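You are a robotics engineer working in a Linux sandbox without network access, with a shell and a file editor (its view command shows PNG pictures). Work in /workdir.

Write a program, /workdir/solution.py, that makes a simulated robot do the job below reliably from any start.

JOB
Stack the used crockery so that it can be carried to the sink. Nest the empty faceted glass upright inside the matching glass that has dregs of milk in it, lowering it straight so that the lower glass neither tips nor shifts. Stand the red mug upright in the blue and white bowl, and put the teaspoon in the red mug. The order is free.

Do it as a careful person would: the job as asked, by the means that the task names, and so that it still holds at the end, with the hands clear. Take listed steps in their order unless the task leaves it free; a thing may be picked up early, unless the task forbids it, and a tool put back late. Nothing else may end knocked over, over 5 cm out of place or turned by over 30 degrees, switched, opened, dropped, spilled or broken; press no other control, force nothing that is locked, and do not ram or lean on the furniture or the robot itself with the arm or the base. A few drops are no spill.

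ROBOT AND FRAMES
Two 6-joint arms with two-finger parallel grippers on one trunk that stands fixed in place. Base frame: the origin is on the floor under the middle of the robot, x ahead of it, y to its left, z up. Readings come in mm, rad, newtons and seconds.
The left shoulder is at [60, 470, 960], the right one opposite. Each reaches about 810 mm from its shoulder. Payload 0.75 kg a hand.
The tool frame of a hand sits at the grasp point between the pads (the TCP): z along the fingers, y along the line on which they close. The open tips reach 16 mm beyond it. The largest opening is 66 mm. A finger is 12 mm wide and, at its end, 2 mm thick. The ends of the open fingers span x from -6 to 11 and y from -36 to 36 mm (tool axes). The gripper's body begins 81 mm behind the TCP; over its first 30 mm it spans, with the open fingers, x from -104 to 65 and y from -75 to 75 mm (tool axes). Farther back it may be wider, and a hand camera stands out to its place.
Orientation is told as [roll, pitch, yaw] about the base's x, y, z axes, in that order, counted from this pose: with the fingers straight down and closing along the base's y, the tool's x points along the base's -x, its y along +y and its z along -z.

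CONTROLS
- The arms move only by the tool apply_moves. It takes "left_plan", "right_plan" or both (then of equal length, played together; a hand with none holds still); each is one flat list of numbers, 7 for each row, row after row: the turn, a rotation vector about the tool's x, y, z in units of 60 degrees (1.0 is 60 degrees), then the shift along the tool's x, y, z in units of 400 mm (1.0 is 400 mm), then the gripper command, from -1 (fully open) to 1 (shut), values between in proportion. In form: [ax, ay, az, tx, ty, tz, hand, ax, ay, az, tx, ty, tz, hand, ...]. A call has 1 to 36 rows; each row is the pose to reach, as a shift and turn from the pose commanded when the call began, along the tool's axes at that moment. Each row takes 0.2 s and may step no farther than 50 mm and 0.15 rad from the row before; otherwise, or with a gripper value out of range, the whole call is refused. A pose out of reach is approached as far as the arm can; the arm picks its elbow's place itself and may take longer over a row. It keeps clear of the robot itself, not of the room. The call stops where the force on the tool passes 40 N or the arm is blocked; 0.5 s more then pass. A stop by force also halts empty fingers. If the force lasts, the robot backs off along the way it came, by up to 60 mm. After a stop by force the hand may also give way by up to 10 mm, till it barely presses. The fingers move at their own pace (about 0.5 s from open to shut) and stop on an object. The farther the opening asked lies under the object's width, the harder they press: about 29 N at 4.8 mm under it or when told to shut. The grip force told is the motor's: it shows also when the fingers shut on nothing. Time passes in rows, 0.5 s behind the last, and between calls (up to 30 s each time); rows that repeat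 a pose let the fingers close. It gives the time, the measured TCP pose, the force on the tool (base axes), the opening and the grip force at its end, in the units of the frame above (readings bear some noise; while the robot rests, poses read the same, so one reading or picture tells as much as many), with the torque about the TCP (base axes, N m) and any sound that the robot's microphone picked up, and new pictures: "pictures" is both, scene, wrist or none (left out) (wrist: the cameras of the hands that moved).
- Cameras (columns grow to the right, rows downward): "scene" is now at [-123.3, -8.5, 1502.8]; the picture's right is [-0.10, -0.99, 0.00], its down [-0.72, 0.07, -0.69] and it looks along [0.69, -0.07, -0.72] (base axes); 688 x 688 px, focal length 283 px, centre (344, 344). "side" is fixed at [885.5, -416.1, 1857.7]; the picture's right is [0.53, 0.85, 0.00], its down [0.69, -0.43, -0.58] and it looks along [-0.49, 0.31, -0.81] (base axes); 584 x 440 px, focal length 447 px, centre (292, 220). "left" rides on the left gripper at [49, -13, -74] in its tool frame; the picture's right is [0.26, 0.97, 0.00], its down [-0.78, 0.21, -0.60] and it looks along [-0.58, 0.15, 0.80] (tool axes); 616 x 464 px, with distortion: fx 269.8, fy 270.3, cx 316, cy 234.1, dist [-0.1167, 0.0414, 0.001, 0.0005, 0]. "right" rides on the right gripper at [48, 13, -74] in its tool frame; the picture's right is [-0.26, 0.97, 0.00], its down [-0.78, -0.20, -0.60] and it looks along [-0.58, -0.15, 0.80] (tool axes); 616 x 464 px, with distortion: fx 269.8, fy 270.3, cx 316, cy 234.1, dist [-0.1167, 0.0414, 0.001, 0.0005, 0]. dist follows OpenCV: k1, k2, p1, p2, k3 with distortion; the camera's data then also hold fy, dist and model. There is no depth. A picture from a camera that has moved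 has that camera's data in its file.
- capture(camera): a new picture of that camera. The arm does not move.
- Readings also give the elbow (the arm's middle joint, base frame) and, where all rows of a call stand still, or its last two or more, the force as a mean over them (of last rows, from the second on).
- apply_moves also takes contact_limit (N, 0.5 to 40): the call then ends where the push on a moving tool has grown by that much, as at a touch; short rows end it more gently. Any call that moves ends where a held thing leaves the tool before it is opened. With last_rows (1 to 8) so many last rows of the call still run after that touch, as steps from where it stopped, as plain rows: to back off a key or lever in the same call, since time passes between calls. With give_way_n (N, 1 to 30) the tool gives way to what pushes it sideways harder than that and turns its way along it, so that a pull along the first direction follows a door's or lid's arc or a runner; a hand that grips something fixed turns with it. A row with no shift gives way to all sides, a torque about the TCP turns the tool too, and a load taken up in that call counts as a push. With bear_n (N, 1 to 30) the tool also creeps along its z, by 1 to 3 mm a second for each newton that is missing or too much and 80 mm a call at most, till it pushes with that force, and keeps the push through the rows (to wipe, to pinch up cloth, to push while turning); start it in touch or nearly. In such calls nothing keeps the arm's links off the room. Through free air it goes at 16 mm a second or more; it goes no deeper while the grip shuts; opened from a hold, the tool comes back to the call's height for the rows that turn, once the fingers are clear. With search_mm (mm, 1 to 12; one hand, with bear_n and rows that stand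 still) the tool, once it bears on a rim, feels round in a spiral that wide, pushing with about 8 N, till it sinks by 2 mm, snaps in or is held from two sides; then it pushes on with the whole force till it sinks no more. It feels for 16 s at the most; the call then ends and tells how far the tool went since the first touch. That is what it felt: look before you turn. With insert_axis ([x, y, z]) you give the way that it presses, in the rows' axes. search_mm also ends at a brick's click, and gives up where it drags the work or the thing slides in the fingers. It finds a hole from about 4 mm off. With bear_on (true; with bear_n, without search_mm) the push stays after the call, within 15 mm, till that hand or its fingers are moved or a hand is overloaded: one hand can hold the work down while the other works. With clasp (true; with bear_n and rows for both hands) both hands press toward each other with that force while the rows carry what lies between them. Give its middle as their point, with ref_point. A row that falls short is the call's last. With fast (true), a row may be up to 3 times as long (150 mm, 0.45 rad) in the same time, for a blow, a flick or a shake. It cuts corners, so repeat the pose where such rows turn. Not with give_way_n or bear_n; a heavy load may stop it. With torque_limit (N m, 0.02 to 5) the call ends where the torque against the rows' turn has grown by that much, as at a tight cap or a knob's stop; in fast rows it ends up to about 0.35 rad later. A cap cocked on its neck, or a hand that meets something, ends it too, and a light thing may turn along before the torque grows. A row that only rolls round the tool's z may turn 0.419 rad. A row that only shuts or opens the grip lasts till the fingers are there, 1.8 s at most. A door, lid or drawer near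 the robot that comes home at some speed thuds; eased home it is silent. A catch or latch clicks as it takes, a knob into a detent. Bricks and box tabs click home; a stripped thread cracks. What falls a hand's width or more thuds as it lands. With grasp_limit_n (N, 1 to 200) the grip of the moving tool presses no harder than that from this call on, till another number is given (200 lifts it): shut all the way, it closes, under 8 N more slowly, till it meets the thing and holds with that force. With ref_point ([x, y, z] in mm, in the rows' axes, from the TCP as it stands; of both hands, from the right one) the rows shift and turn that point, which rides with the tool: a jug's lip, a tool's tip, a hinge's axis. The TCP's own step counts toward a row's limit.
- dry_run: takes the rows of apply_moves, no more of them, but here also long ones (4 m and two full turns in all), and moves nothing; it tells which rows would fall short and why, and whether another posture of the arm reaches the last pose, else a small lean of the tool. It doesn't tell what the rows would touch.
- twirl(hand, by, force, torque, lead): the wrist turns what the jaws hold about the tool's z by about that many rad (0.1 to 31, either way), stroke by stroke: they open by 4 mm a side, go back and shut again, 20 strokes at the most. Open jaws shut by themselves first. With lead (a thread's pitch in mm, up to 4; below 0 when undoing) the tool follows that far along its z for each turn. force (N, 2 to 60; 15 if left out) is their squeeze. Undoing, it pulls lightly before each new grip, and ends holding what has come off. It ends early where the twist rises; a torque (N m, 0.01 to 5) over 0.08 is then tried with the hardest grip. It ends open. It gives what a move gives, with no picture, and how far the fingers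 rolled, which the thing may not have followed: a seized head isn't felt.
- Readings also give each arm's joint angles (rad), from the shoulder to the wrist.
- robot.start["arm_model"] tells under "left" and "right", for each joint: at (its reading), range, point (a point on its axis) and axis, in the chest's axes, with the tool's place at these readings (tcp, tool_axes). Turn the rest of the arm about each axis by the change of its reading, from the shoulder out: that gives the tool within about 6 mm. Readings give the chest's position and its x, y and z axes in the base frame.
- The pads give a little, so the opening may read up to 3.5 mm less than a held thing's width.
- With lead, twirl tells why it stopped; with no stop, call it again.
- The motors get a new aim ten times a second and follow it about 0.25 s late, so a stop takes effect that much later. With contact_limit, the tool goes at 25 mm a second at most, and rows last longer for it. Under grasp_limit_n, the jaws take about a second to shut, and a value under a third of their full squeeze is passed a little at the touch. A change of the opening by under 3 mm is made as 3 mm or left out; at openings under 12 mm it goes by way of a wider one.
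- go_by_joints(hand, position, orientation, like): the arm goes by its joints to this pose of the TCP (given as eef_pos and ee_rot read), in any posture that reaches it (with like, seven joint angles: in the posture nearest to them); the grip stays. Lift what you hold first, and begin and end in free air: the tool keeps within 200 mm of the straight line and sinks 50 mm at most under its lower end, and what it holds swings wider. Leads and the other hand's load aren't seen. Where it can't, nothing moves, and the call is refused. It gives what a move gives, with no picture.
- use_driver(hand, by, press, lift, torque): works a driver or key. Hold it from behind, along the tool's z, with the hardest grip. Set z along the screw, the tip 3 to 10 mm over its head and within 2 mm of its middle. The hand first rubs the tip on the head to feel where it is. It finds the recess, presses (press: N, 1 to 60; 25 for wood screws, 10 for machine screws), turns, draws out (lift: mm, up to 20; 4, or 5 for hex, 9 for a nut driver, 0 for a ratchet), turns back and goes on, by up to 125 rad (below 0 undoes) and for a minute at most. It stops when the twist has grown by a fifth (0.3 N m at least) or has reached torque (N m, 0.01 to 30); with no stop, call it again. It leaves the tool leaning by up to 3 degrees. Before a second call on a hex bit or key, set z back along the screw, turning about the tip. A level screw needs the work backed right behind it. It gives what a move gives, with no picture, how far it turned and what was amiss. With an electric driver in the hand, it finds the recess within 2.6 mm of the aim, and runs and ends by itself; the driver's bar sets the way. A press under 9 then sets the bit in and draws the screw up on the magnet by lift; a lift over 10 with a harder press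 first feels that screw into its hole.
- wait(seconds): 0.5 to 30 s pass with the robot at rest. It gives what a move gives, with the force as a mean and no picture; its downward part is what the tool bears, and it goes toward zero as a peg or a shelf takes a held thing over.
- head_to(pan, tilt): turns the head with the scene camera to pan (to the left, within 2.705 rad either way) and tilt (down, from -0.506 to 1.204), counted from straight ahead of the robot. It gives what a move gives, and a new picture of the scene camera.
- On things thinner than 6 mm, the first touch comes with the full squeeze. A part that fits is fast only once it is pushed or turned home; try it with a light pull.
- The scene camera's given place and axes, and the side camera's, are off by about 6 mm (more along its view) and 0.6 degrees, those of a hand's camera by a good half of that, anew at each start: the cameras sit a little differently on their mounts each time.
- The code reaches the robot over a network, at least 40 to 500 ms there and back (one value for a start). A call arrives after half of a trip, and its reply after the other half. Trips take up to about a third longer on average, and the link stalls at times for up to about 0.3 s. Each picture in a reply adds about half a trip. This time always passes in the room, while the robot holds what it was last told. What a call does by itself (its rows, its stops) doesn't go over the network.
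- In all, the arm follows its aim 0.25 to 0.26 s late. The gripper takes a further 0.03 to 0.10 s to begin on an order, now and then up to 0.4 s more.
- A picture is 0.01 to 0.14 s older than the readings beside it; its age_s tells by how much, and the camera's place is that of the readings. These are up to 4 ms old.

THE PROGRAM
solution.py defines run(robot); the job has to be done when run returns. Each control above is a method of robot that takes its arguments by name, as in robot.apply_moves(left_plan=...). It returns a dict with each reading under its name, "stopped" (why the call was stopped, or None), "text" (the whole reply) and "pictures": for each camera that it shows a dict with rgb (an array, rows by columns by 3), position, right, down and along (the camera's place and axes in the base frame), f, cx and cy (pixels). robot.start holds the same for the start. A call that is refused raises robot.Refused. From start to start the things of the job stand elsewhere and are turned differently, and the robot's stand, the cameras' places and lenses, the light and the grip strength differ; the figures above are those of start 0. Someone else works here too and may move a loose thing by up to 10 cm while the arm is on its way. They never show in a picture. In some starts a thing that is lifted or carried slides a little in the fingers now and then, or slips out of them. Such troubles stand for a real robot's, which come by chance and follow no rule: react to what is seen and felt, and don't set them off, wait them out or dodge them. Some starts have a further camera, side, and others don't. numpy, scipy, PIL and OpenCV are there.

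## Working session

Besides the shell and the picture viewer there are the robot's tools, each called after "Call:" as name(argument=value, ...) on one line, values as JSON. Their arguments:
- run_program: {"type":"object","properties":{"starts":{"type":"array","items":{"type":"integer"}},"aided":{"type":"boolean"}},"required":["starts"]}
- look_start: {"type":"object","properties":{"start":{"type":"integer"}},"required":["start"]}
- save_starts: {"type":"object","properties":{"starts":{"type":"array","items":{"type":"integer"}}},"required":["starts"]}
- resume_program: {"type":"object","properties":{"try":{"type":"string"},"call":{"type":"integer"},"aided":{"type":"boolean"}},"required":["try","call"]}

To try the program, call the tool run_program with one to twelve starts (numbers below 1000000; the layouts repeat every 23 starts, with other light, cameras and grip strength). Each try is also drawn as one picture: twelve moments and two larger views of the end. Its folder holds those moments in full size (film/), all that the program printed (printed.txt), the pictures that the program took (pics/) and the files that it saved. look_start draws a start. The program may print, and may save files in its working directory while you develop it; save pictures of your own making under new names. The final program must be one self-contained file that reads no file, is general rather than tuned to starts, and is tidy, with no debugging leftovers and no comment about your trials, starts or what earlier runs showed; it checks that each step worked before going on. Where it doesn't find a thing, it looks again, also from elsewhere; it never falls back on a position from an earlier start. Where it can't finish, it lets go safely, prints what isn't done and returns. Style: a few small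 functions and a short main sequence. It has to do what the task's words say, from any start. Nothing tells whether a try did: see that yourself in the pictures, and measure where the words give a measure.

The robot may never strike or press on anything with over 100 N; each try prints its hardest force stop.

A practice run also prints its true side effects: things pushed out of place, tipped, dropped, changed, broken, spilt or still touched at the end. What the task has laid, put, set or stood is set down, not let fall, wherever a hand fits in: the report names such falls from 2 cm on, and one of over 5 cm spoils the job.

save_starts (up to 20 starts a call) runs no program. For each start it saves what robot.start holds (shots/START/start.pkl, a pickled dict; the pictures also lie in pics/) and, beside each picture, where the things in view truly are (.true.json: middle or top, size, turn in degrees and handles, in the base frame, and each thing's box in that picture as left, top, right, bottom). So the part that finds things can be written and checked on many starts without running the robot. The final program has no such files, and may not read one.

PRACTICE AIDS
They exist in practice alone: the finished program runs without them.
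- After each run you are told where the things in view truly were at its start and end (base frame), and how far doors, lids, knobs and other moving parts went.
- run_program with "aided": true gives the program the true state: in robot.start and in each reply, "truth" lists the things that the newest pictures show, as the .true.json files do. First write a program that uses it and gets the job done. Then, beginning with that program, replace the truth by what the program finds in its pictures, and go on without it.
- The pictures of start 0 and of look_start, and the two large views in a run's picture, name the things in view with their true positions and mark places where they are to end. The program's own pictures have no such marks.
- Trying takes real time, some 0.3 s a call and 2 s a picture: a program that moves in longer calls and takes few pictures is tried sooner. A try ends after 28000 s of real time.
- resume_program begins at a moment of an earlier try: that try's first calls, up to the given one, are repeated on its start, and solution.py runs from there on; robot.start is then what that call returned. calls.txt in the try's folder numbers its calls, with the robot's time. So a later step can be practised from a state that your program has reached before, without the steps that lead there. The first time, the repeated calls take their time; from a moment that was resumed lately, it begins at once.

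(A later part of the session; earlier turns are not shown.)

Call:
run_program(starts=[0,7,15,17,22,20], aided=true)

```text
start 0: the program ran to its end; ended at 640 s after 298 calls; force stops 0; side effects: none; picture: runs/011_start0/film.png
truly, at the start (base frame, mm): faceted glass middle [527.0, -132.0, 965.0], turned 124.0 degrees; faceted glass middle [541.0, -402.0, 965.0], turned -56.0 degrees; mug middle [542.0, 7.0, 967.0], turned 81.0 degrees; cereal bowl middle [455.0, 228.0, 954.0], turned 135.0 degrees; teaspoon middle [418.0, 30.0, 927.0], turned 98.0 degrees; black probe middle [645.0, 377.0, 926.0], turned -90.0 degrees; red probe middle [670.0, 377.0, 926.0], turned -90.0 degrees
truly, at the end (base frame, mm): faceted glass middle [541.0, -402.0, 992.0], turned 99.0 degrees; faceted glass middle [541.0, -402.0, 965.0], turned -56.0 degrees; mug middle [462.0, 237.0, 981.0], turned 51.0 degrees; cereal bowl middle [455.0, 228.0, 954.0], turned 135.0 degrees; teaspoon middle [453.0, 208.0, 1003.0], turned 88.0 degrees; black probe middle [645.0, 377.0, 926.0], turned -90.0 degrees
truly, parts that move: multimeter dial turns from -90 (shut) to 90 (open) degrees: 0 at the start, 0 to 0 on the way, 0 at the end; tool drawer slides from 0 (shut) to 420 (open) mm: 0 at the start, 0 to 0 on the way, 0 at the end; crockery door turns from 0 (shut) to 100 (open) degrees: 0 at the start, 0 to 0 on the way, 0 at the end
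ug: a=1.00 [ 449.5  225.8 1030.5] yaw -0 tilt 2.8 d [-0.4  0.5  1.7] | err [-0.5  3.6  2. ] true yaw 51.0 tilt 4
 v57 c245 red mug: a=1.00 [ 449.2  226.4 1028.6] yaw -0 tilt 1.7 d [-0.4  0.6 -1.9] | err [-0.9  4.1  0.1] true yaw 51.0 tilt 4
  located red mug [ 449.2  226.4 1028.6] yaw 48 tilt 1.7 | err [-0.9  4.1  0.1] true yaw 51.0 tilt 4
  IS_IN v57 teaspoon False 0.02 [487.  50. 920.] yaw 0 tilt 0.0 False
 v58 c247 teaspoon: a=0.87 [480.6  51.7 920. ] yaw -0 tilt 0.0 d [ 0.1 -3.8  0. ] | err [-3.4  1.7  0. ] true yaw 0.0 tilt 0
 v59 c249 teaspoon: a=0.93 [481.8  51.  920. ] yaw 0 tilt 0.0 d [ 1.1 -0.7  0. ] | err [-2.2  1.   0. ] true yaw 0.0 tilt 0
  located teaspoon [481.8  51.  920. ] yaw 0 tilt 0.0 | err [-2.2  1.   0. ] true yaw 0.0 tilt 0
PLAN t547 teaspoon left tilt -25 [-1.   0.6  1.2  0.4  1.1 -1.1]  [-0.8 -0.1  0.7  2.  -0.   1.7] [-0.6 -0.1 -0.1] 77
 v60 c251 teaspoon: a=0.90 [480.7  50.9 920. ] yaw 0 tilt 0.0 d [-1.1 -0.   0. ] | err [-3.3  0.9  0. ] true yaw 0.0 tilt 0
 v61 c253 teaspoon: a=0.83 [480.1  50.5 920. ] yaw -0 tilt 0.0 d [-0.6 -0.4  0. ] | err [-3.9  0.5  0. ] true yaw 0.0 tilt 0
   settle c257 off [ 1.3 -0.6 -3.7  0.2 -0.2 -0.1]
   lower c265 left 2.2 gap 27.6 off [0.9 0.9] 21:21.3/3 .. 13:10.4/5 10:9.0/6 7:7.1/6 4:4.9/6 1:2.2/7 -1:2.2/10
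 v62 c269 HELD teaspoon: a=0.83 [478.1  50.5 937.7] yaw -0 tilt 0.4 hold [-39.4   0.   37.5] chg [0. 0. 0. 0. 0. 0.] | err [-3.9  0.5  0.7] true yaw 0.0 tilt 1
 v63 c272 HELD teaspoon: a=0.83 [ 454.3  321.  1124.6] yaw 103 tilt 66.5 hold [-39.4   0.   37.5] chg [0. 0. 0. 0. 0. 0.] | err [-1.7 -3.   3.6] true yaw 101.0 tilt 68
 v63 c272 red mug: a=1.00 [ 448.9  227.3 1032.3] yaw 48 tilt 1.4 d [-0.3  0.9  3.7] | err [-1.2  5.   3.8] true yaw 51.0 tilt 4
 v64 c274 HELD teaspoon: a=1.00 [ 448.3  212.7 1116.9] yaw 91 tilt 65.6 hold [-39.4   0.   37.5] chg [0. 0. 0. 0. 0. 0.] | err [-2.7 -2.3  3.9] true yaw 90.0 tilt 68
  MOVED? v64 red mug False [2. 2.]
   lower c291 left 12.2 gap 8.0 off [-1.   0.6] 127:106.7/12 .. 48:29.1/6 42:24.3/6 38:19.9/6 34:16.6/7 31:14.3/6 28:12.2/6
  let go 8.0 [ 448.6  212.3 1015.8] yaw 88 tilt 66.1
 v65 c297 red mug: a=0.97 [ 449.8  225.7 1029.8] yaw 48 tilt 2.5 d [ 0.9 -1.5 -2.5] | err [-0.2  3.5  1.3] true yaw 51.0 tilt 4
  IS_IN v65 teaspoon True 0.17 [ 448.9  211.7 1006.6] yaw 90 tilt 66.0 [('facet', 541, -402, 992, 1), ('facet', 541, -402, 965, 0), ('mug', 462, 237, 981, 4), ('cerea', 455, 228, 954, 0), ('teasp', 453, 208, 1003, 65)]
END t 640.3 calls 298 real 873

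start 7: the program ran to its end; ended at 837 s after 359 calls; force stops 7, the hardest at 40 N; side effects: bistro glass tipped; bistro glass was dropped, not set down; something was spilt; picture: runs/011_start7/film.png
truly, at the start (base frame, mm): faceted glass middle [548.0, -246.0, 965.0], turned -18.0 degrees; faceted glass middle [448.0, -396.0, 965.0], turned -158.0 degrees; mug middle [567.0, 11.0, 967.0], turned 72.0 degrees; cereal bowl middle [475.0, 251.0, 954.0], turned -109.0 degrees; teaspoon middle [440.0, -92.0, 927.0], turned -110.0 degrees; black probe middle [645.0, 377.0, 926.0], turned -90.0 degrees; red probe middle [670.0, 377.0, 926.0], turned -90.0 degrees
truly, at the end (base frame, mm): faceted glass middle [414.0, -122.0, 37.0], turned 175.0 degrees; faceted glass middle [454.0, -400.0, 965.0], turned -161.0 degrees; mug middle [567.0, 11.0, 967.0], turned 72.0 degrees; cereal bowl middle [475.0, 251.0, 954.0], turned -109.0 degrees; teaspoon middle [441.0, -93.0, 927.0], turned -112.0 degrees; black probe middle [645.0, 377.0, 926.0], turned -90.0 degrees
truly, parts that move: multimeter dial turns from -90 (shut) to 90 (open) degrees: 0 at the start, 0 to 0 on the way, 0 at the end; tool drawer slides from 0 (shut) to 420 (open) mm: 0 at the start, 0 to 0 on the way, 0 at the end; crockery door turns from 0 (shut) to 100 (open) degrees: 0 at the start, 0 to 0 on the way, 0 at the end
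 ] yaw 72 tilt 0.0 | err [0.9 1.7 0.5] true yaw 72.0 tilt 0
  IS_IN v105 teaspoon False 0.01 [437.4 -92.6 920. ] yaw -111 tilt 0.0 False
 v106 c311 teaspoon: a=0.90 [437.8 -90.9 920. ] yaw -109 tilt 0.0 d [-0.6 -0.8  0. ] | err [-2.2  1.1  0. ] true yaw -110.0 tilt 0
 v107 c313 teaspoon: a=0.80 [438.1 -90.6 920. ] yaw -110 tilt 0.0 d [0.3 0.3 0. ] | err [-1.9  1.4  0. ] true yaw -110.0 tilt 0
  located teaspoon [438.1 -90.6 920. ] yaw -110 tilt 0.0 | err [-1.9  1.4  0. ] true yaw -110.0 tilt 0
PLAN t734 teaspoon right tilt 5 [ 0.8  0.8  0.7 -0.   1.5  2.7]  [-1.5 -0.5  0.7  3.5  0.7  1.8] [-1.  -0.3  1.3] 145
 v108 c315 teaspoon: a=0.81 [437.7 -91.3 920. ] yaw -111 tilt 0.0 d [-0.4 -0.7  0. ] | err [-2.3  0.7  0. ] true yaw -110.0 tilt 0
 v109 c317 teaspoon: a=0.86 [437.6 -92.2 920. ] yaw -111 tilt 0.0 d [-0.1 -0.9  0. ] | err [-2.4 -0.2  0. ] true yaw -110.0 tilt 0
   settle c321 off [ -0.9  -2.6 -10.   -0.9   1.1  -0. ]
   lower c329 left 2.1 gap 28.0 off [ 0.2 -0.4] 44:20.1/6 .. 37:14.7/6 34:11.5/6 31:9.3/6 28:7.3/6 25:2.0/6 24:2.1/6
Trouble: the teaspoon is not between the fingers.
  let go 0.0 None
 v110 c338 red mug: a=0.69 [ 561.9   -4.9 1015. ] yaw 0 tilt 0.0 d [ 0.9 -0.  -0. ] | err [0.8 2.2 0.5] true yaw 72.0 tilt 0
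 v111 c340 red mug: a=0.90 [ 561.6   -5.6 1015. ] yaw -0 tilt 0.0 d [-0.3 -0.7  0. ] | err [0.5 1.5 0.5] true yaw 72.0 tilt 0
  located red mug [ 561.6   -5.6 1015. ] yaw 72 tilt 0.0 | err [0.5 1.5 0.5] true yaw 72.0 tilt 0
  IS_IN v111 teaspoon False 0.01 [439.4 -92.1 920. ] yaw 0 tilt 0.0 False
 v112 c342 teaspoon: a=0.88 [440.3 -88.8 920. ] yaw -112 tilt 0.0 d [-0.1  2.3  0. ] | err [-0.7  4.2  0. ] true yaw -112.0 tilt 2
 v113 c344 teaspoon: a=0.81 [439.7 -89.9 920. ] yaw -112 tilt 0.0 d [-0.6 -1.1  0. ] | err [-1.3  3.1  0. ] true yaw -112.0 tilt 2
  located teaspoon [439.7 -89.9 920. ] yaw -112 tilt 0.0 | err [-1.3  3.1  0. ] true yaw -112.0 tilt 2
PLAN t799 teaspoon right tilt 10 [0.8 0.7 0.9 0.  1.4 2.7]  [-1.5 -0.5  0.7  3.5  0.7  1.8] [-0.8 -0.3  1.2] 161
 v114 c346 teaspoon: a=0.83 [438.6 -92.7 920. ] yaw -113 tilt 0.0 d [-1.2 -2.8  0. ] | err [-2.4  0.3  0. ] true yaw -112.0 tilt 2
 v115 c348 teaspoon: a=0.85 [438.6 -92.6 920. ] yaw -112 tilt 0.0 d [0.1 0.1 0. ] | err [-2.4  0.4  0. ] true yaw -112.0 tilt 2
   lower c353 left 23.7 gap 28.0 off [0.2 0.4] 32:24.3/6 .. 27:23.7/6
Trouble: the fingers do not get round the teaspoon.
Not done: the teaspoon is not in the red mug.
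  let go 28.0 None
END t 836.5 calls 359 real 7837

start 15: the program ran to its end; ended at 873 s after 442 calls; force stops 3, the hardest at 40 N; side effects: teaspoon on the floor; picture: runs/011_start15/film.png
truly, at the start (base frame, mm): faceted glass middle [516.0, -256.0, 965.0], turned 123.0 degrees; faceted glass middle [606.0, -401.0, 965.0], turned 119.0 degrees; mug middle [556.0, 6.0, 967.0], turned 103.0 degrees; cereal bowl middle [455.0, 296.0, 954.0], turned -22.0 degrees; teaspoon middle [438.0, 85.0, 927.0], turned 98.0 degrees; black probe middle [645.0, 377.0, 926.0], turned -90.0 degrees; red probe middle [670.0, 377.0, 926.0], turned -90.0 degrees
truly, at the end (base frame, mm): faceted glass middle [492.0, -200.0, 965.0], turned 117.0 degrees; faceted glass middle [606.0, -401.0, 965.0], turned 119.0 degrees; mug middle [556.0, 6.0, 967.0], turned 103.0 degrees; cereal bowl middle [455.0, 296.0, 954.0], turned -22.0 degrees; teaspoon middle [247.0, 46.0, 36.0], turned -160.0 degrees; black probe middle [645.0, 377.0, 926.0], turned -90.0 degrees
truly, parts that move: multimeter dial turns from -90 (shut) to 90 (open) degrees: 0 at the start, 0 to 0 on the way, 0 at the end; tool drawer slides from 0 (shut) to 420 (open) mm: 0 at the start, 0 to 0 on the way, 0 at the end
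 891. ] true yaw -160.0 tilt 26
 v96 c420 teaspoon: a=0.50 None  | err [139.8 445.5 891. ] true yaw -160.0 tilt 26
 v96 c420 teaspoon: a=0.44 None  | err [277.8 645.  891. ] true yaw -160.0 tilt 26
 v97 c423 teaspoon: a=0.76 [ 654.4 -180.5  920. ] yaw -97 tilt 0.0 d [-0.9 -0.9  0. ] | err [ 407.4 -226.5  891. ] true yaw -160.0 tilt 26
 v98 c425 teaspoon: a=0.77 [ 652.9 -193.9  920. ] yaw -97 tilt 0.0 d [ -1.5 -13.4   0. ] | err [ 405.9 -239.9  891. ] true yaw -160.0 tilt 26
  located teaspoon [ 652.9 -193.9  920. ] yaw -97 tilt 0.0 | err [ 405.9 -239.9  891. ] true yaw -160.0 tilt 26
Trouble: no hand can take the teaspoon where it stands.
 v99 c427 red mug: a=0.92 [ 558.8  -10.8 1015. ] yaw 0 tilt 0.0 d [-0.2  0.1 -0. ] | err [-1.5  1.7  0.5] true yaw 103.0 tilt 0
 v100 c429 red mug: a=0.97 [ 558.2  -11.3 1015. ] yaw 0 tilt 0.0 d [-0.6 -0.4  0. ] | err [-2.1  1.2  0.5] true yaw 103.0 tilt 0
  located red mug [ 558.2  -11.3 1015. ] yaw 104 tilt 0.0 | err [-2.1  1.2  0.5] true yaw 103.0 tilt 0
  IS_IN v100 teaspoon False 0.0 [ 652.9 -193.9  920. ] yaw -97 tilt 0.0 False
 v101 c431 teaspoon: a=0.68 [ 652.4 -191.5  920. ] yaw -99 tilt 0.0 d [ 0.  -6.1  0. ] | err [ 405.4 -237.5  891. ] true yaw -160.0 tilt 26
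 v102 c433 teaspoon: a=0.76 [ 652.6 -194.9  920. ] yaw -97 tilt 0.0 d [ 0.2 -3.5  0. ] | err [ 405.6 -240.9  891. ] true yaw -160.0 tilt 26
  located teaspoon [ 652.6 -194.9  920. ] yaw -97 tilt 0.0 | err [ 405.6 -240.9  891. ] true yaw -160.0 tilt 26
Trouble: no hand can take the teaspoon where it stands.
 v103 c435 red mug: a=0.89 [ 559.   -10.8 1015. ] yaw -0 tilt 0.0 d [ 0.4 -0.  -0. ] | err [-1.2  1.7  0.5] true yaw 103.0 tilt 0
 v104 c437 red mug: a=1.00 [ 558.   -11.5 1015. ] yaw -0 tilt 0.0 d [-1.  -0.7 -0. ] | err [-2.3  1.   0.5] true yaw 103.0 tilt 0
  located red mug [ 558.   -11.5 1015. ] yaw 104 tilt 0.0 | err [-2.3  1.   0.5] true yaw 103.0 tilt 0
  IS_IN v104 teaspoon False 0.0 [ 652.6 -194.9  920. ] yaw -97 tilt 0.0 False
 v105 c439 teaspoon: a=0.63 [ 653.  -190.5  920. ] yaw -99 tilt 0.0 d [ 0.9 -4.1  0. ] | err [ 406.  -236.5  891. ] true yaw -160.0 tilt 26
 v106 c441 teaspoon: a=0.72 [ 651.8 -194.7  920. ] yaw -97 tilt 0.0 d [-1.2 -4.2  0. ] | err [ 404.8 -240.7  891. ] true yaw -160.0 tilt 26
  located teaspoon [ 651.8 -194.7  920. ] yaw -97 tilt 0.0 | err [ 404.8 -240.7  891. ] true yaw -160.0 tilt 26
Trouble: no hand can take the teaspoon where it stands.
Not done: the teaspoon is not in the red mug.
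END t 872.9 calls 442 real 1488

start 17: the program ran to its end; ended at 703 s after 325 calls; force stops 0; side effects: none; picture: runs/011_start17/film.png
truly, at the start (base frame, mm): faceted glass middle [514.0, -73.0, 965.0], turned -98.0 degrees; faceted glass middle [469.0, -352.0, 965.0], turned 140.0 degrees; mug middle [518.0, 73.0, 967.0], turned -75.0 degrees; cereal bowl middle [383.0, 267.0, 954.0], turned -5.0 degrees; teaspoon middle [364.0, -17.0, 927.0], turned 129.0 degrees; black probe middle [595.0, 428.0, 926.0], turned -90.0 degrees; red probe middle [620.0, 428.0, 926.0], turned -90.0 degrees; hob screw middle [640.0, -510.0, 928.0], turned -90.0 degrees; black test lead middle [634.0, 585.0, 923.0]; hob screw middle [636.0, -600.0, 923.0], turned -87.0 degrees; red test lead middle [658.0, 545.0, 923.0]; blanking cap middle [670.0, -380.0, 944.0], turned -90.0 degrees; hob screw middle [662.0, -568.0, 923.0], turned 47.0 degrees; gas union middle [670.0, -380.0, 935.0], turned -90.0 degrees; plug fuse middle [669.0, 405.0, 923.0], turned -82.0 degrees; cross-head screwdriver middle [600.0, -170.0, 934.0], turned 86.0 degrees
truly, at the end (base frame, mm): faceted glass middle [470.0, -352.0, 995.0], turned -87.0 degrees; faceted glass middle [470.0, -352.0, 965.0], turned 142.0 degrees; mug middle [375.0, 256.0, 980.0], turned -130.0 degrees; cereal bowl middle [383.0, 267.0, 954.0], turned -5.0 degrees; teaspoon middle [394.0, 256.0, 998.0], turned 101.0 degrees; black probe middle [595.0, 428.0, 926.0], turned -90.0 degrees; red probe middle [620.0, 428.0, 926.0], turned -90.0 degrees; hob screw middle [640.0, -510.0, 928.0], turned -90.0 degrees; black test lead middle [634.0, 585.0, 923.0]; hob screw middle [636.0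, -600.0, 923.0], turned -87.0 degrees; red test lead middle [658.0, 545.0, 923.0]
truly, parts that move: multimeter dial turns from -90 (shut) to 90 (open) degrees: 0 at the start, 0 to 0 on the way, 0 at the end; tool drawer slides from 0 (shut) to 420 (open) mm: 0 at the start, 0 to 0 on the way, 0 at the end
919.5] yaw 0 tilt 0.6
 v56 c268 red mug: a=1.00 [ 387.2  271.7 1028.3] yaw -0 tilt 4.2 d [-0.   1.1  2.9] | err [-0.3  1.4  0.8] true yaw -131.0 tilt 6
 v57 c270 red mug: a=1.00 [ 387.9  271.5 1025.7] yaw -0 tilt 3.2 d [ 0.7 -0.2 -2.5] | err [ 0.4  1.2 -1.8] true yaw -131.0 tilt 6
  located red mug [ 387.9  271.5 1025.7] yaw -128 tilt 3.2 | err [ 0.4  1.2 -1.8] true yaw -131.0 tilt 6
  IS_IN v57 teaspoon False 0.0 [430.  50. 920.] yaw 0 tilt 0.0 False
 v58 c272 teaspoon: a=0.86 [425.7  50.5 920. ] yaw 0 tilt 0.0 d [-0.8 -3.5  0. ] | err [-3.3  0.5  0. ] true yaw 0.0 tilt 5
 v59 c274 teaspoon: a=0.91 [427.1  50.  920. ] yaw 1 tilt 0.0 d [ 1.4 -0.6  0. ] | err [-1.9 -0.   0. ] true yaw 0.0 tilt 5
  located teaspoon [427.1  50.  920. ] yaw 1 tilt 0.0 | err [-1.9 -0.   0. ] true yaw 0.0 tilt 5
PLAN t600 teaspoon left tilt -25 [-1.1  0.5  1.4  0.4  1.1 -1.3]  [ 0.6  0.4 -0.4 -1.3  1.6  3.5] [-0.7 -0.4  0.2] 96
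 v60 c276 teaspoon: a=0.89 [427.7  49.8 920. ] yaw 0 tilt 0.0 d [ 0.6 -0.1  0. ] | err [-1.3 -0.2  0. ] true yaw 0.0 tilt 5
 v61 c278 teaspoon: a=0.81 [426.9  50.2 920. ] yaw 1 tilt 0.0 d [-0.8  0.4  0. ] | err [-2.1  0.2  0. ] true yaw 0.0 tilt 5
   lower c289 left 2.6 gap 28.3 off [0.9 0.2] 26:24.1/8 .. 14:11.7/5 11:8.9/7 8:5.6/6 5:3.6/6 2:2.6/11 2:2.6/12
 v62 c293 HELD teaspoon: a=0.81 [426.8  51.7 935.2] yaw 0 tilt 0.2 hold [-39.3   0.   37.8] chg [0. 0. 0. 0. 0. 0.] | err [-2.2  1.7  0.2] true yaw -1.0 tilt 5
 v63 c297 HELD teaspoon: a=0.81 [ 342.9  354.4 1117.9] yaw 120 tilt 66.4 hold [-39.3   0.   37.8] chg [0. 0. 0. 0. 0. 0.] | err [-1.1 -4.6  3.9] true yaw 117.0 tilt 67
 v63 c297 red mug: a=1.00 [ 386.2  272.9 1029.5] yaw -128 tilt 2.5 d [-1.7  1.3  3.8] | err [-1.2  2.5  2. ] true yaw -131.0 tilt 6
 v64 c299 HELD teaspoon: a=1.00 [ 389.5  258.9 1118.2] yaw 104 tilt 66.2 hold [-39.3   0.   37.8] chg [0. 0. 0. 0. 0. 0.] | err [-2.5 -5.1  4.2] true yaw 101.0 tilt 67
  MOVED? v64 red mug False [3.  3.3]
   lower c318 left 9.5 gap 7.8 off [-2.5  0.1] 111:105.7/9 .. 26:21.1/6 22:17.7/5 18:14.9/5 15:13.7/5 12:10.6/6 9:9.5/6
  let go 7.8 [ 388.8  257.5 1010.3] yaw 103 tilt 66.7
 v65 c324 red mug: a=0.97 [ 387.5  271.3 1027.3] yaw -128 tilt 4.1 d [ 1.3 -1.5 -2.2] | err [ 0.3  0.8 -0.2] true yaw -130.0 tilt 6
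  IS_IN v65 teaspoon True 0.19 [ 390.3  257.9 1003.8] yaw 105 tilt 66.0 [('facet', 470, -352, 995, 1), ('facet', 470, -352, 965, 0), ('mug', 375, 256, 980, 6), ('cerea', 383, 267, 954, 0), ('teasp', 394, 256, 998, 64)]
END t 702.9 calls 325 real 968

start 22: the program ran to its end; ended at 886 s after 449 calls; force stops 5, the hardest at 40 N; side effects: none; picture: runs/011_start22/film.png
truly, at the start (base frame, mm): faceted glass middle [382.0, -254.0, 965.0], turned -117.0 degrees; faceted glass middle [408.0, -407.0, 965.0], turned 86.0 degrees; mug middle [461.0, -100.0, 967.0], turned 97.0 degrees; cereal bowl middle [399.0, 123.0, 954.0], turned -53.0 degrees; teaspoon middle [328.0, -109.0, 927.0], turned 101.0 degrees; black test lead middle [584.0, 435.0, 923.0]; cross-head screwdriver middle [550.0, -320.0, 934.0], turned 86.0 degrees; black probe middle [545.0, 277.0, 926.0], turned -90.0 degrees; red test lead middle [608.0, 395.0, 923.0]; red probe middle [570.0, 277.0, 926.0], turned -90.0 degrees; pliers middle [621.0, -302.0, 928.0], turned -81.0 degrees; spanner middle [575.0, -90.0, 924.0], turned -107.0 degrees
truly, at the end (base frame, mm): faceted glass middle [408.0, -407.0, 998.0], turned -162.0 degrees; faceted glass middle [408.0, -407.0, 965.0], turned 86.0 degrees; mug middle [449.0, -181.0, 967.0], turned 81.0 degrees; cereal bowl middle [399.0, 123.0, 954.0], turned -53.0 degrees; teaspoon middle [368.0, -250.0, 927.0], turned 149.0 degrees; cross-head screwdriver middle [550.0, -320.0, 934.0], turned 86.0 degrees; black test lead middle [584.0, 435.0, 923.0]; black probe middle [545.0, 277.0, 926.0], turned -90.0 degrees; blanking cap middle [620.0, -530.0, 944.0], turned -90.0 degrees; red test lead middle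 [608.0, 395.0, 923.0]; gas union middle [620.0, -530.0, 935.0], turned -90.0 degrees; red probe middle [570.0, 277.0, 926.0], turned -90.0 degrees; hob screw middle [590.0, -660.0, 928.0], turned -90.0 degrees; pliers middle [621.0, -302.0, 928.0], turned -81.0 degrees
truly, parts that move: multimeter dial turns from -90 (shut) to 90 (open) degrees: 0 at the start, 0 to 0 on the way, 0 at the end; crockery door turns from 0 (shut) to 100 (open) degrees: 0 at the start, 0 to 0 on the way, 0 at the end
8 red mug: a=1.00 [ 443.5 -195.8 1015. ] yaw -0 tilt 0.0 d [-0.3 -0.2 -0. ] | err [-2.6  4.   0.5] true yaw 81.0 tilt 0
  located red mug [ 443.5 -195.8 1015. ] yaw 84 tilt 0.0 | err [-2.6  4.   0.5] true yaw 81.0 tilt 0
  IS_IN v86 teaspoon False 0.01 [ 364. -250.  920.] yaw 150 tilt 0.0 False
 v87 c430 teaspoon: a=0.89 [ 367.6 -248.8  920. ] yaw 150 tilt 0.0 d [-0.4  0.2  0. ] | err [-0.4  1.2  0. ] true yaw 149.0 tilt 5
 v88 c432 teaspoon: a=0.94 [ 367.3 -247.9  920. ] yaw 150 tilt 0.0 d [-0.4  0.9  0. ] | err [-0.7  2.1  0. ] true yaw 149.0 tilt 5
  located teaspoon [ 367.3 -247.9  920. ] yaw 150 tilt 0.0 | err [-0.7  2.1  0. ] true yaw 149.0 tilt 5
Trouble: no hand can take the teaspoon where it stands.
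 v89 c434 red mug: a=1.00 [ 443.7 -195.2 1015. ] yaw -0 tilt 0.0 d [-0.2  0.1  0. ] | err [-2.3  4.6  0.5] true yaw 81.0 tilt 0
 v90 c436 red mug: a=1.00 [ 443.9 -195.8 1015. ] yaw -0 tilt 0.0 d [ 0.2 -0.7 -0. ] | err [-2.1  3.9  0.5] true yaw 81.0 tilt 0
  located red mug [ 443.9 -195.8 1015. ] yaw 84 tilt 0.0 | err [-2.1  3.9  0.5] true yaw 81.0 tilt 0
  IS_IN v90 teaspoon False 0.0 [ 367.3 -247.9  920. ] yaw 150 tilt 0.0 False
 v91 c438 teaspoon: a=0.91 [ 368.3 -248.8  920. ] yaw 150 tilt 0.0 d [ 0.  -0.4  0. ] | err [0.3 1.2 0. ] true yaw 149.0 tilt 5
 v92 c440 teaspoon: a=0.93 [ 367.4 -248.1  920. ] yaw 150 tilt 0.0 d [-0.9  0.6  0. ] | err [-0.6  1.9  0. ] true yaw 149.0 tilt 5
  located teaspoon [ 367.4 -248.1  920. ] yaw 150 tilt 0.0 | err [-0.6  1.9  0. ] true yaw 149.0 tilt 5
Trouble: no hand can take the teaspoon where it stands.
 v93 c442 red mug: a=1.00 [ 443.9 -195.5 1015. ] yaw 0 tilt 0.0 d [ 0.9 -0.2  0. ] | err [-2.2  4.3  0.5] true yaw 81.0 tilt 0
 v94 c444 red mug: a=1.00 [ 444.  -195.7 1015. ] yaw 0 tilt 0.0 d [ 0.1 -0.2 -0. ] | err [-2.   4.1  0.5] true yaw 81.0 tilt 0
  located red mug [ 444.  -195.7 1015. ] yaw 84 tilt 0.0 | err [-2.   4.1  0.5] true yaw 81.0 tilt 0
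  IS_IN v94 teaspoon False 0.0 [ 367.4 -248.1  920. ] yaw 150 tilt 0.0 False
 v95 c446 teaspoon: a=0.89 [ 368.1 -248.9  920. ] yaw 150 tilt 0.0 d [-0.3 -0.2  0. ] | err [0.1 1.1 0. ] true yaw 149.0 tilt 5
 v96 c448 teaspoon: a=0.91 [ 367.  -248.3  920. ] yaw 150 tilt 0.0 d [-1.1  0.6  0. ] | err [-1.   1.7  0. ] true yaw 149.0 tilt 5
  located teaspoon [ 367.  -248.3  920. ] yaw 150 tilt 0.0 | err [-1.   1.7  0. ] true yaw 149.0 tilt 5
Trouble: no hand can take the teaspoon where it stands.
Not done: the teaspoon is not in the red mug.
END t 886.0 calls 449 real 1394

start 20: the program ran to its end; ended at 782 s after 337 calls; force stops 0; side effects: none; picture: runs/011_start20/film.png
truly, at the start (base frame, mm): faceted glass middle [351.0, -197.0, 965.0], turned -139.0 degrees; faceted glass middle [471.0, -397.0, 965.0], turned 24.0 degrees; mug middle [441.0, 113.0, 967.0], turned 89.0 degrees; cereal bowl middle [392.0, 280.0, 954.0], turned 170.0 degrees; teaspoon middle [344.0, 8.0, 927.0], turned 107.0 degrees; black probe middle [545.0, 378.0, 926.0], turned -90.0 degrees; red probe middle [570.0, 378.0, 926.0], turned -90.0 degrees; black test lead middle [584.0, 535.0, 923.0]; red test lead middle [608.0, 495.0, 923.0]; plug fuse middle [619.0, 355.0, 923.0], turned -82.0 degrees; cross-head screwdriver middle [550.0, -220.0, 934.0], turned 86.0 degrees; plug fuse middle [664.0, 380.0, 923.0], turned -82.0 degrees
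truly, at the end (base frame, mm): faceted glass middle [471.0, -397.0, 996.0], turned -151.0 degrees; faceted glass middle [471.0, -397.0, 965.0], turned 24.0 degrees; mug middle [403.0, 287.0, 980.0], turned 32.0 degrees; cereal bowl middle [392.0, 280.0, 954.0], turned 170.0 degrees; teaspoon middle [375.0, 47.0, 927.0], turned 0.0 degrees; black probe middle [545.0, 378.0, 926.0], turned -90.0 degrees; red probe middle [570.0, 378.0, 926.0], turned -90.0 degrees; black test lead middle [584.0, 535.0, 923.0]; hob screw middle [590.0, -560.0, 928.0], turned -90.0 degrees; red test lead middle [608.0, 495.0, 923.0]; blanking cap middle [620.0, -430.0, 944.0], turned -90.0 degrees; cross-head screwdriver middle [550.0, -220.0, 934.0], turned 86.0 degrees; gas union middle [620.0, -430.0, 935.0], turned -90.0 degrees; hob screw middle [586.0, -650.0, 923.0], turned -87.0 degrees; hob screw middle [612.0, -618.0, 923.0], turned 47.0 degrees
truly, parts that move: tool drawer slides from 0 (shut) to 420 (open) mm: 0 at the start, 0 to 0 on the way, 0 at the end
5.8  49.8 920.2] yaw -0 tilt 0.2
 v67 c288 red mug: a=0.23 None  | err [ 158.  -518.4  -12.5] true yaw 32.0 tilt 5
 v67 c288 red mug: a=0.22 None  | err [ 201.5 -497.4  -12.5] true yaw 32.0 tilt 5
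 v67 c288 red mug: a=0.19 None  | err [ 119.  -494.4  -12.5] true yaw 32.0 tilt 5
overview red mug [array([405., 276.]), array([ 479., -257.]), array([ 484., -204.])]
 v68 c292 red mug: a=0.27 None  | err [135.5 113.5 -12.5] true yaw 32.0 tilt 5
 v69 c295 red mug: a=0.20 None  | err [ 164.7 -523.3  -12.5] true yaw 32.0 tilt 5
 v69 c295 red mug: a=0.09 None  | err [ 124.2 -620.8  -12.5] true yaw 32.0 tilt 5
 v69 c295 red mug: a=0.22 None  | err [ 220.2 -539.8  -12.5] true yaw 32.0 tilt 5
 v70 c297 red mug: a=0.27 None  | err [ 219.5 -536.4  -12.5] true yaw 32.0 tilt 5
 v70 c297 red mug: a=0.21 None  | err [ 164.  -491.4  -12.5] true yaw 32.0 tilt 5
 v70 c297 red mug: a=0.22 None  | err [ 206.  -500.4  -12.5] true yaw 32.0 tilt 5
 v72 c301 red mug: a=0.20 None  | err [  88.6 -510.4  -12.5] true yaw 32.0 tilt 5
 v74 c306 red mug: a=0.19 None  | err [-20.9 -68.4 -12.5] true yaw 32.0 tilt 5
 v75 c308 red mug: a=1.00 [ 383.4  276.5 1029.8] yaw -0 tilt 4.7 d [-12.6   4.5  14.8] | err [-3.5 -0.4  2.3] true yaw 32.0 tilt 5
 v76 c310 red mug: a=1.00 [ 384.8  276.  1027.6] yaw -0 tilt 3.6 d [ 1.3 -0.6 -2.1] | err [-2.1 -1.   0.1] true yaw 32.0 tilt 5
  located red mug [ 384.8  276.  1027.6] yaw 28 tilt 3.6 | err [-2.1 -1.   0.1] true yaw 32.0 tilt 5
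  IS_IN v76 teaspoon False 0.01 [376.  50. 920.] yaw 0 tilt 0.0 False
 v77 c312 teaspoon: a=0.89 [375.4  49.6 920. ] yaw -0 tilt 0.0 d [-1.6 -2.9  0. ] | err [-0.6 -0.4  0. ] true yaw 0.0 tilt 0
 v78 c314 teaspoon: a=0.89 [376.8  49.9 920. ] yaw -0 tilt 0.0 d [1.4 0.3 0. ] | err [ 0.8 -0.1  0. ] true yaw 0.0 tilt 0
  located teaspoon [376.8  49.9 920. ] yaw -0 tilt 0.0 | err [ 0.8 -0.1  0. ] true yaw 0.0 tilt 0
PLAN t728 teaspoon left tilt -25 [-1.2  0.4  1.5  0.4  1.1 -1.3]  [-0.4  0.4 -0.6  0.7  0.6 -0.3] [-0.7  0.2  0.8] 121
 v79 c316 teaspoon: a=0.88 [376.   49.3 920. ] yaw -0 tilt 0.0 d [-0.9 -0.6  0. ] | err [-0.  -0.7  0. ] true yaw 0.0 tilt 0
 v80 c318 teaspoon: a=0.85 [376.7  49.1 920. ] yaw -0 tilt 0.0 d [ 0.7 -0.3  0. ] | err [ 0.7 -0.9  0. ] true yaw 0.0 tilt 0
   lower c329 left 2.8 gap 28.5 off [-0.1 -1.3] 22:23.9/6 .. 10:12.8/6 7:9.7/6 4:6.3/6 1:3.2/6 -2:2.9/9 -2:2.8/11
Trouble: the teaspoon is not between the fingers.
Not done: the teaspoon is not in the red mug.
  let go 0.0 None
END t 781.4 calls 337 real 1046
```

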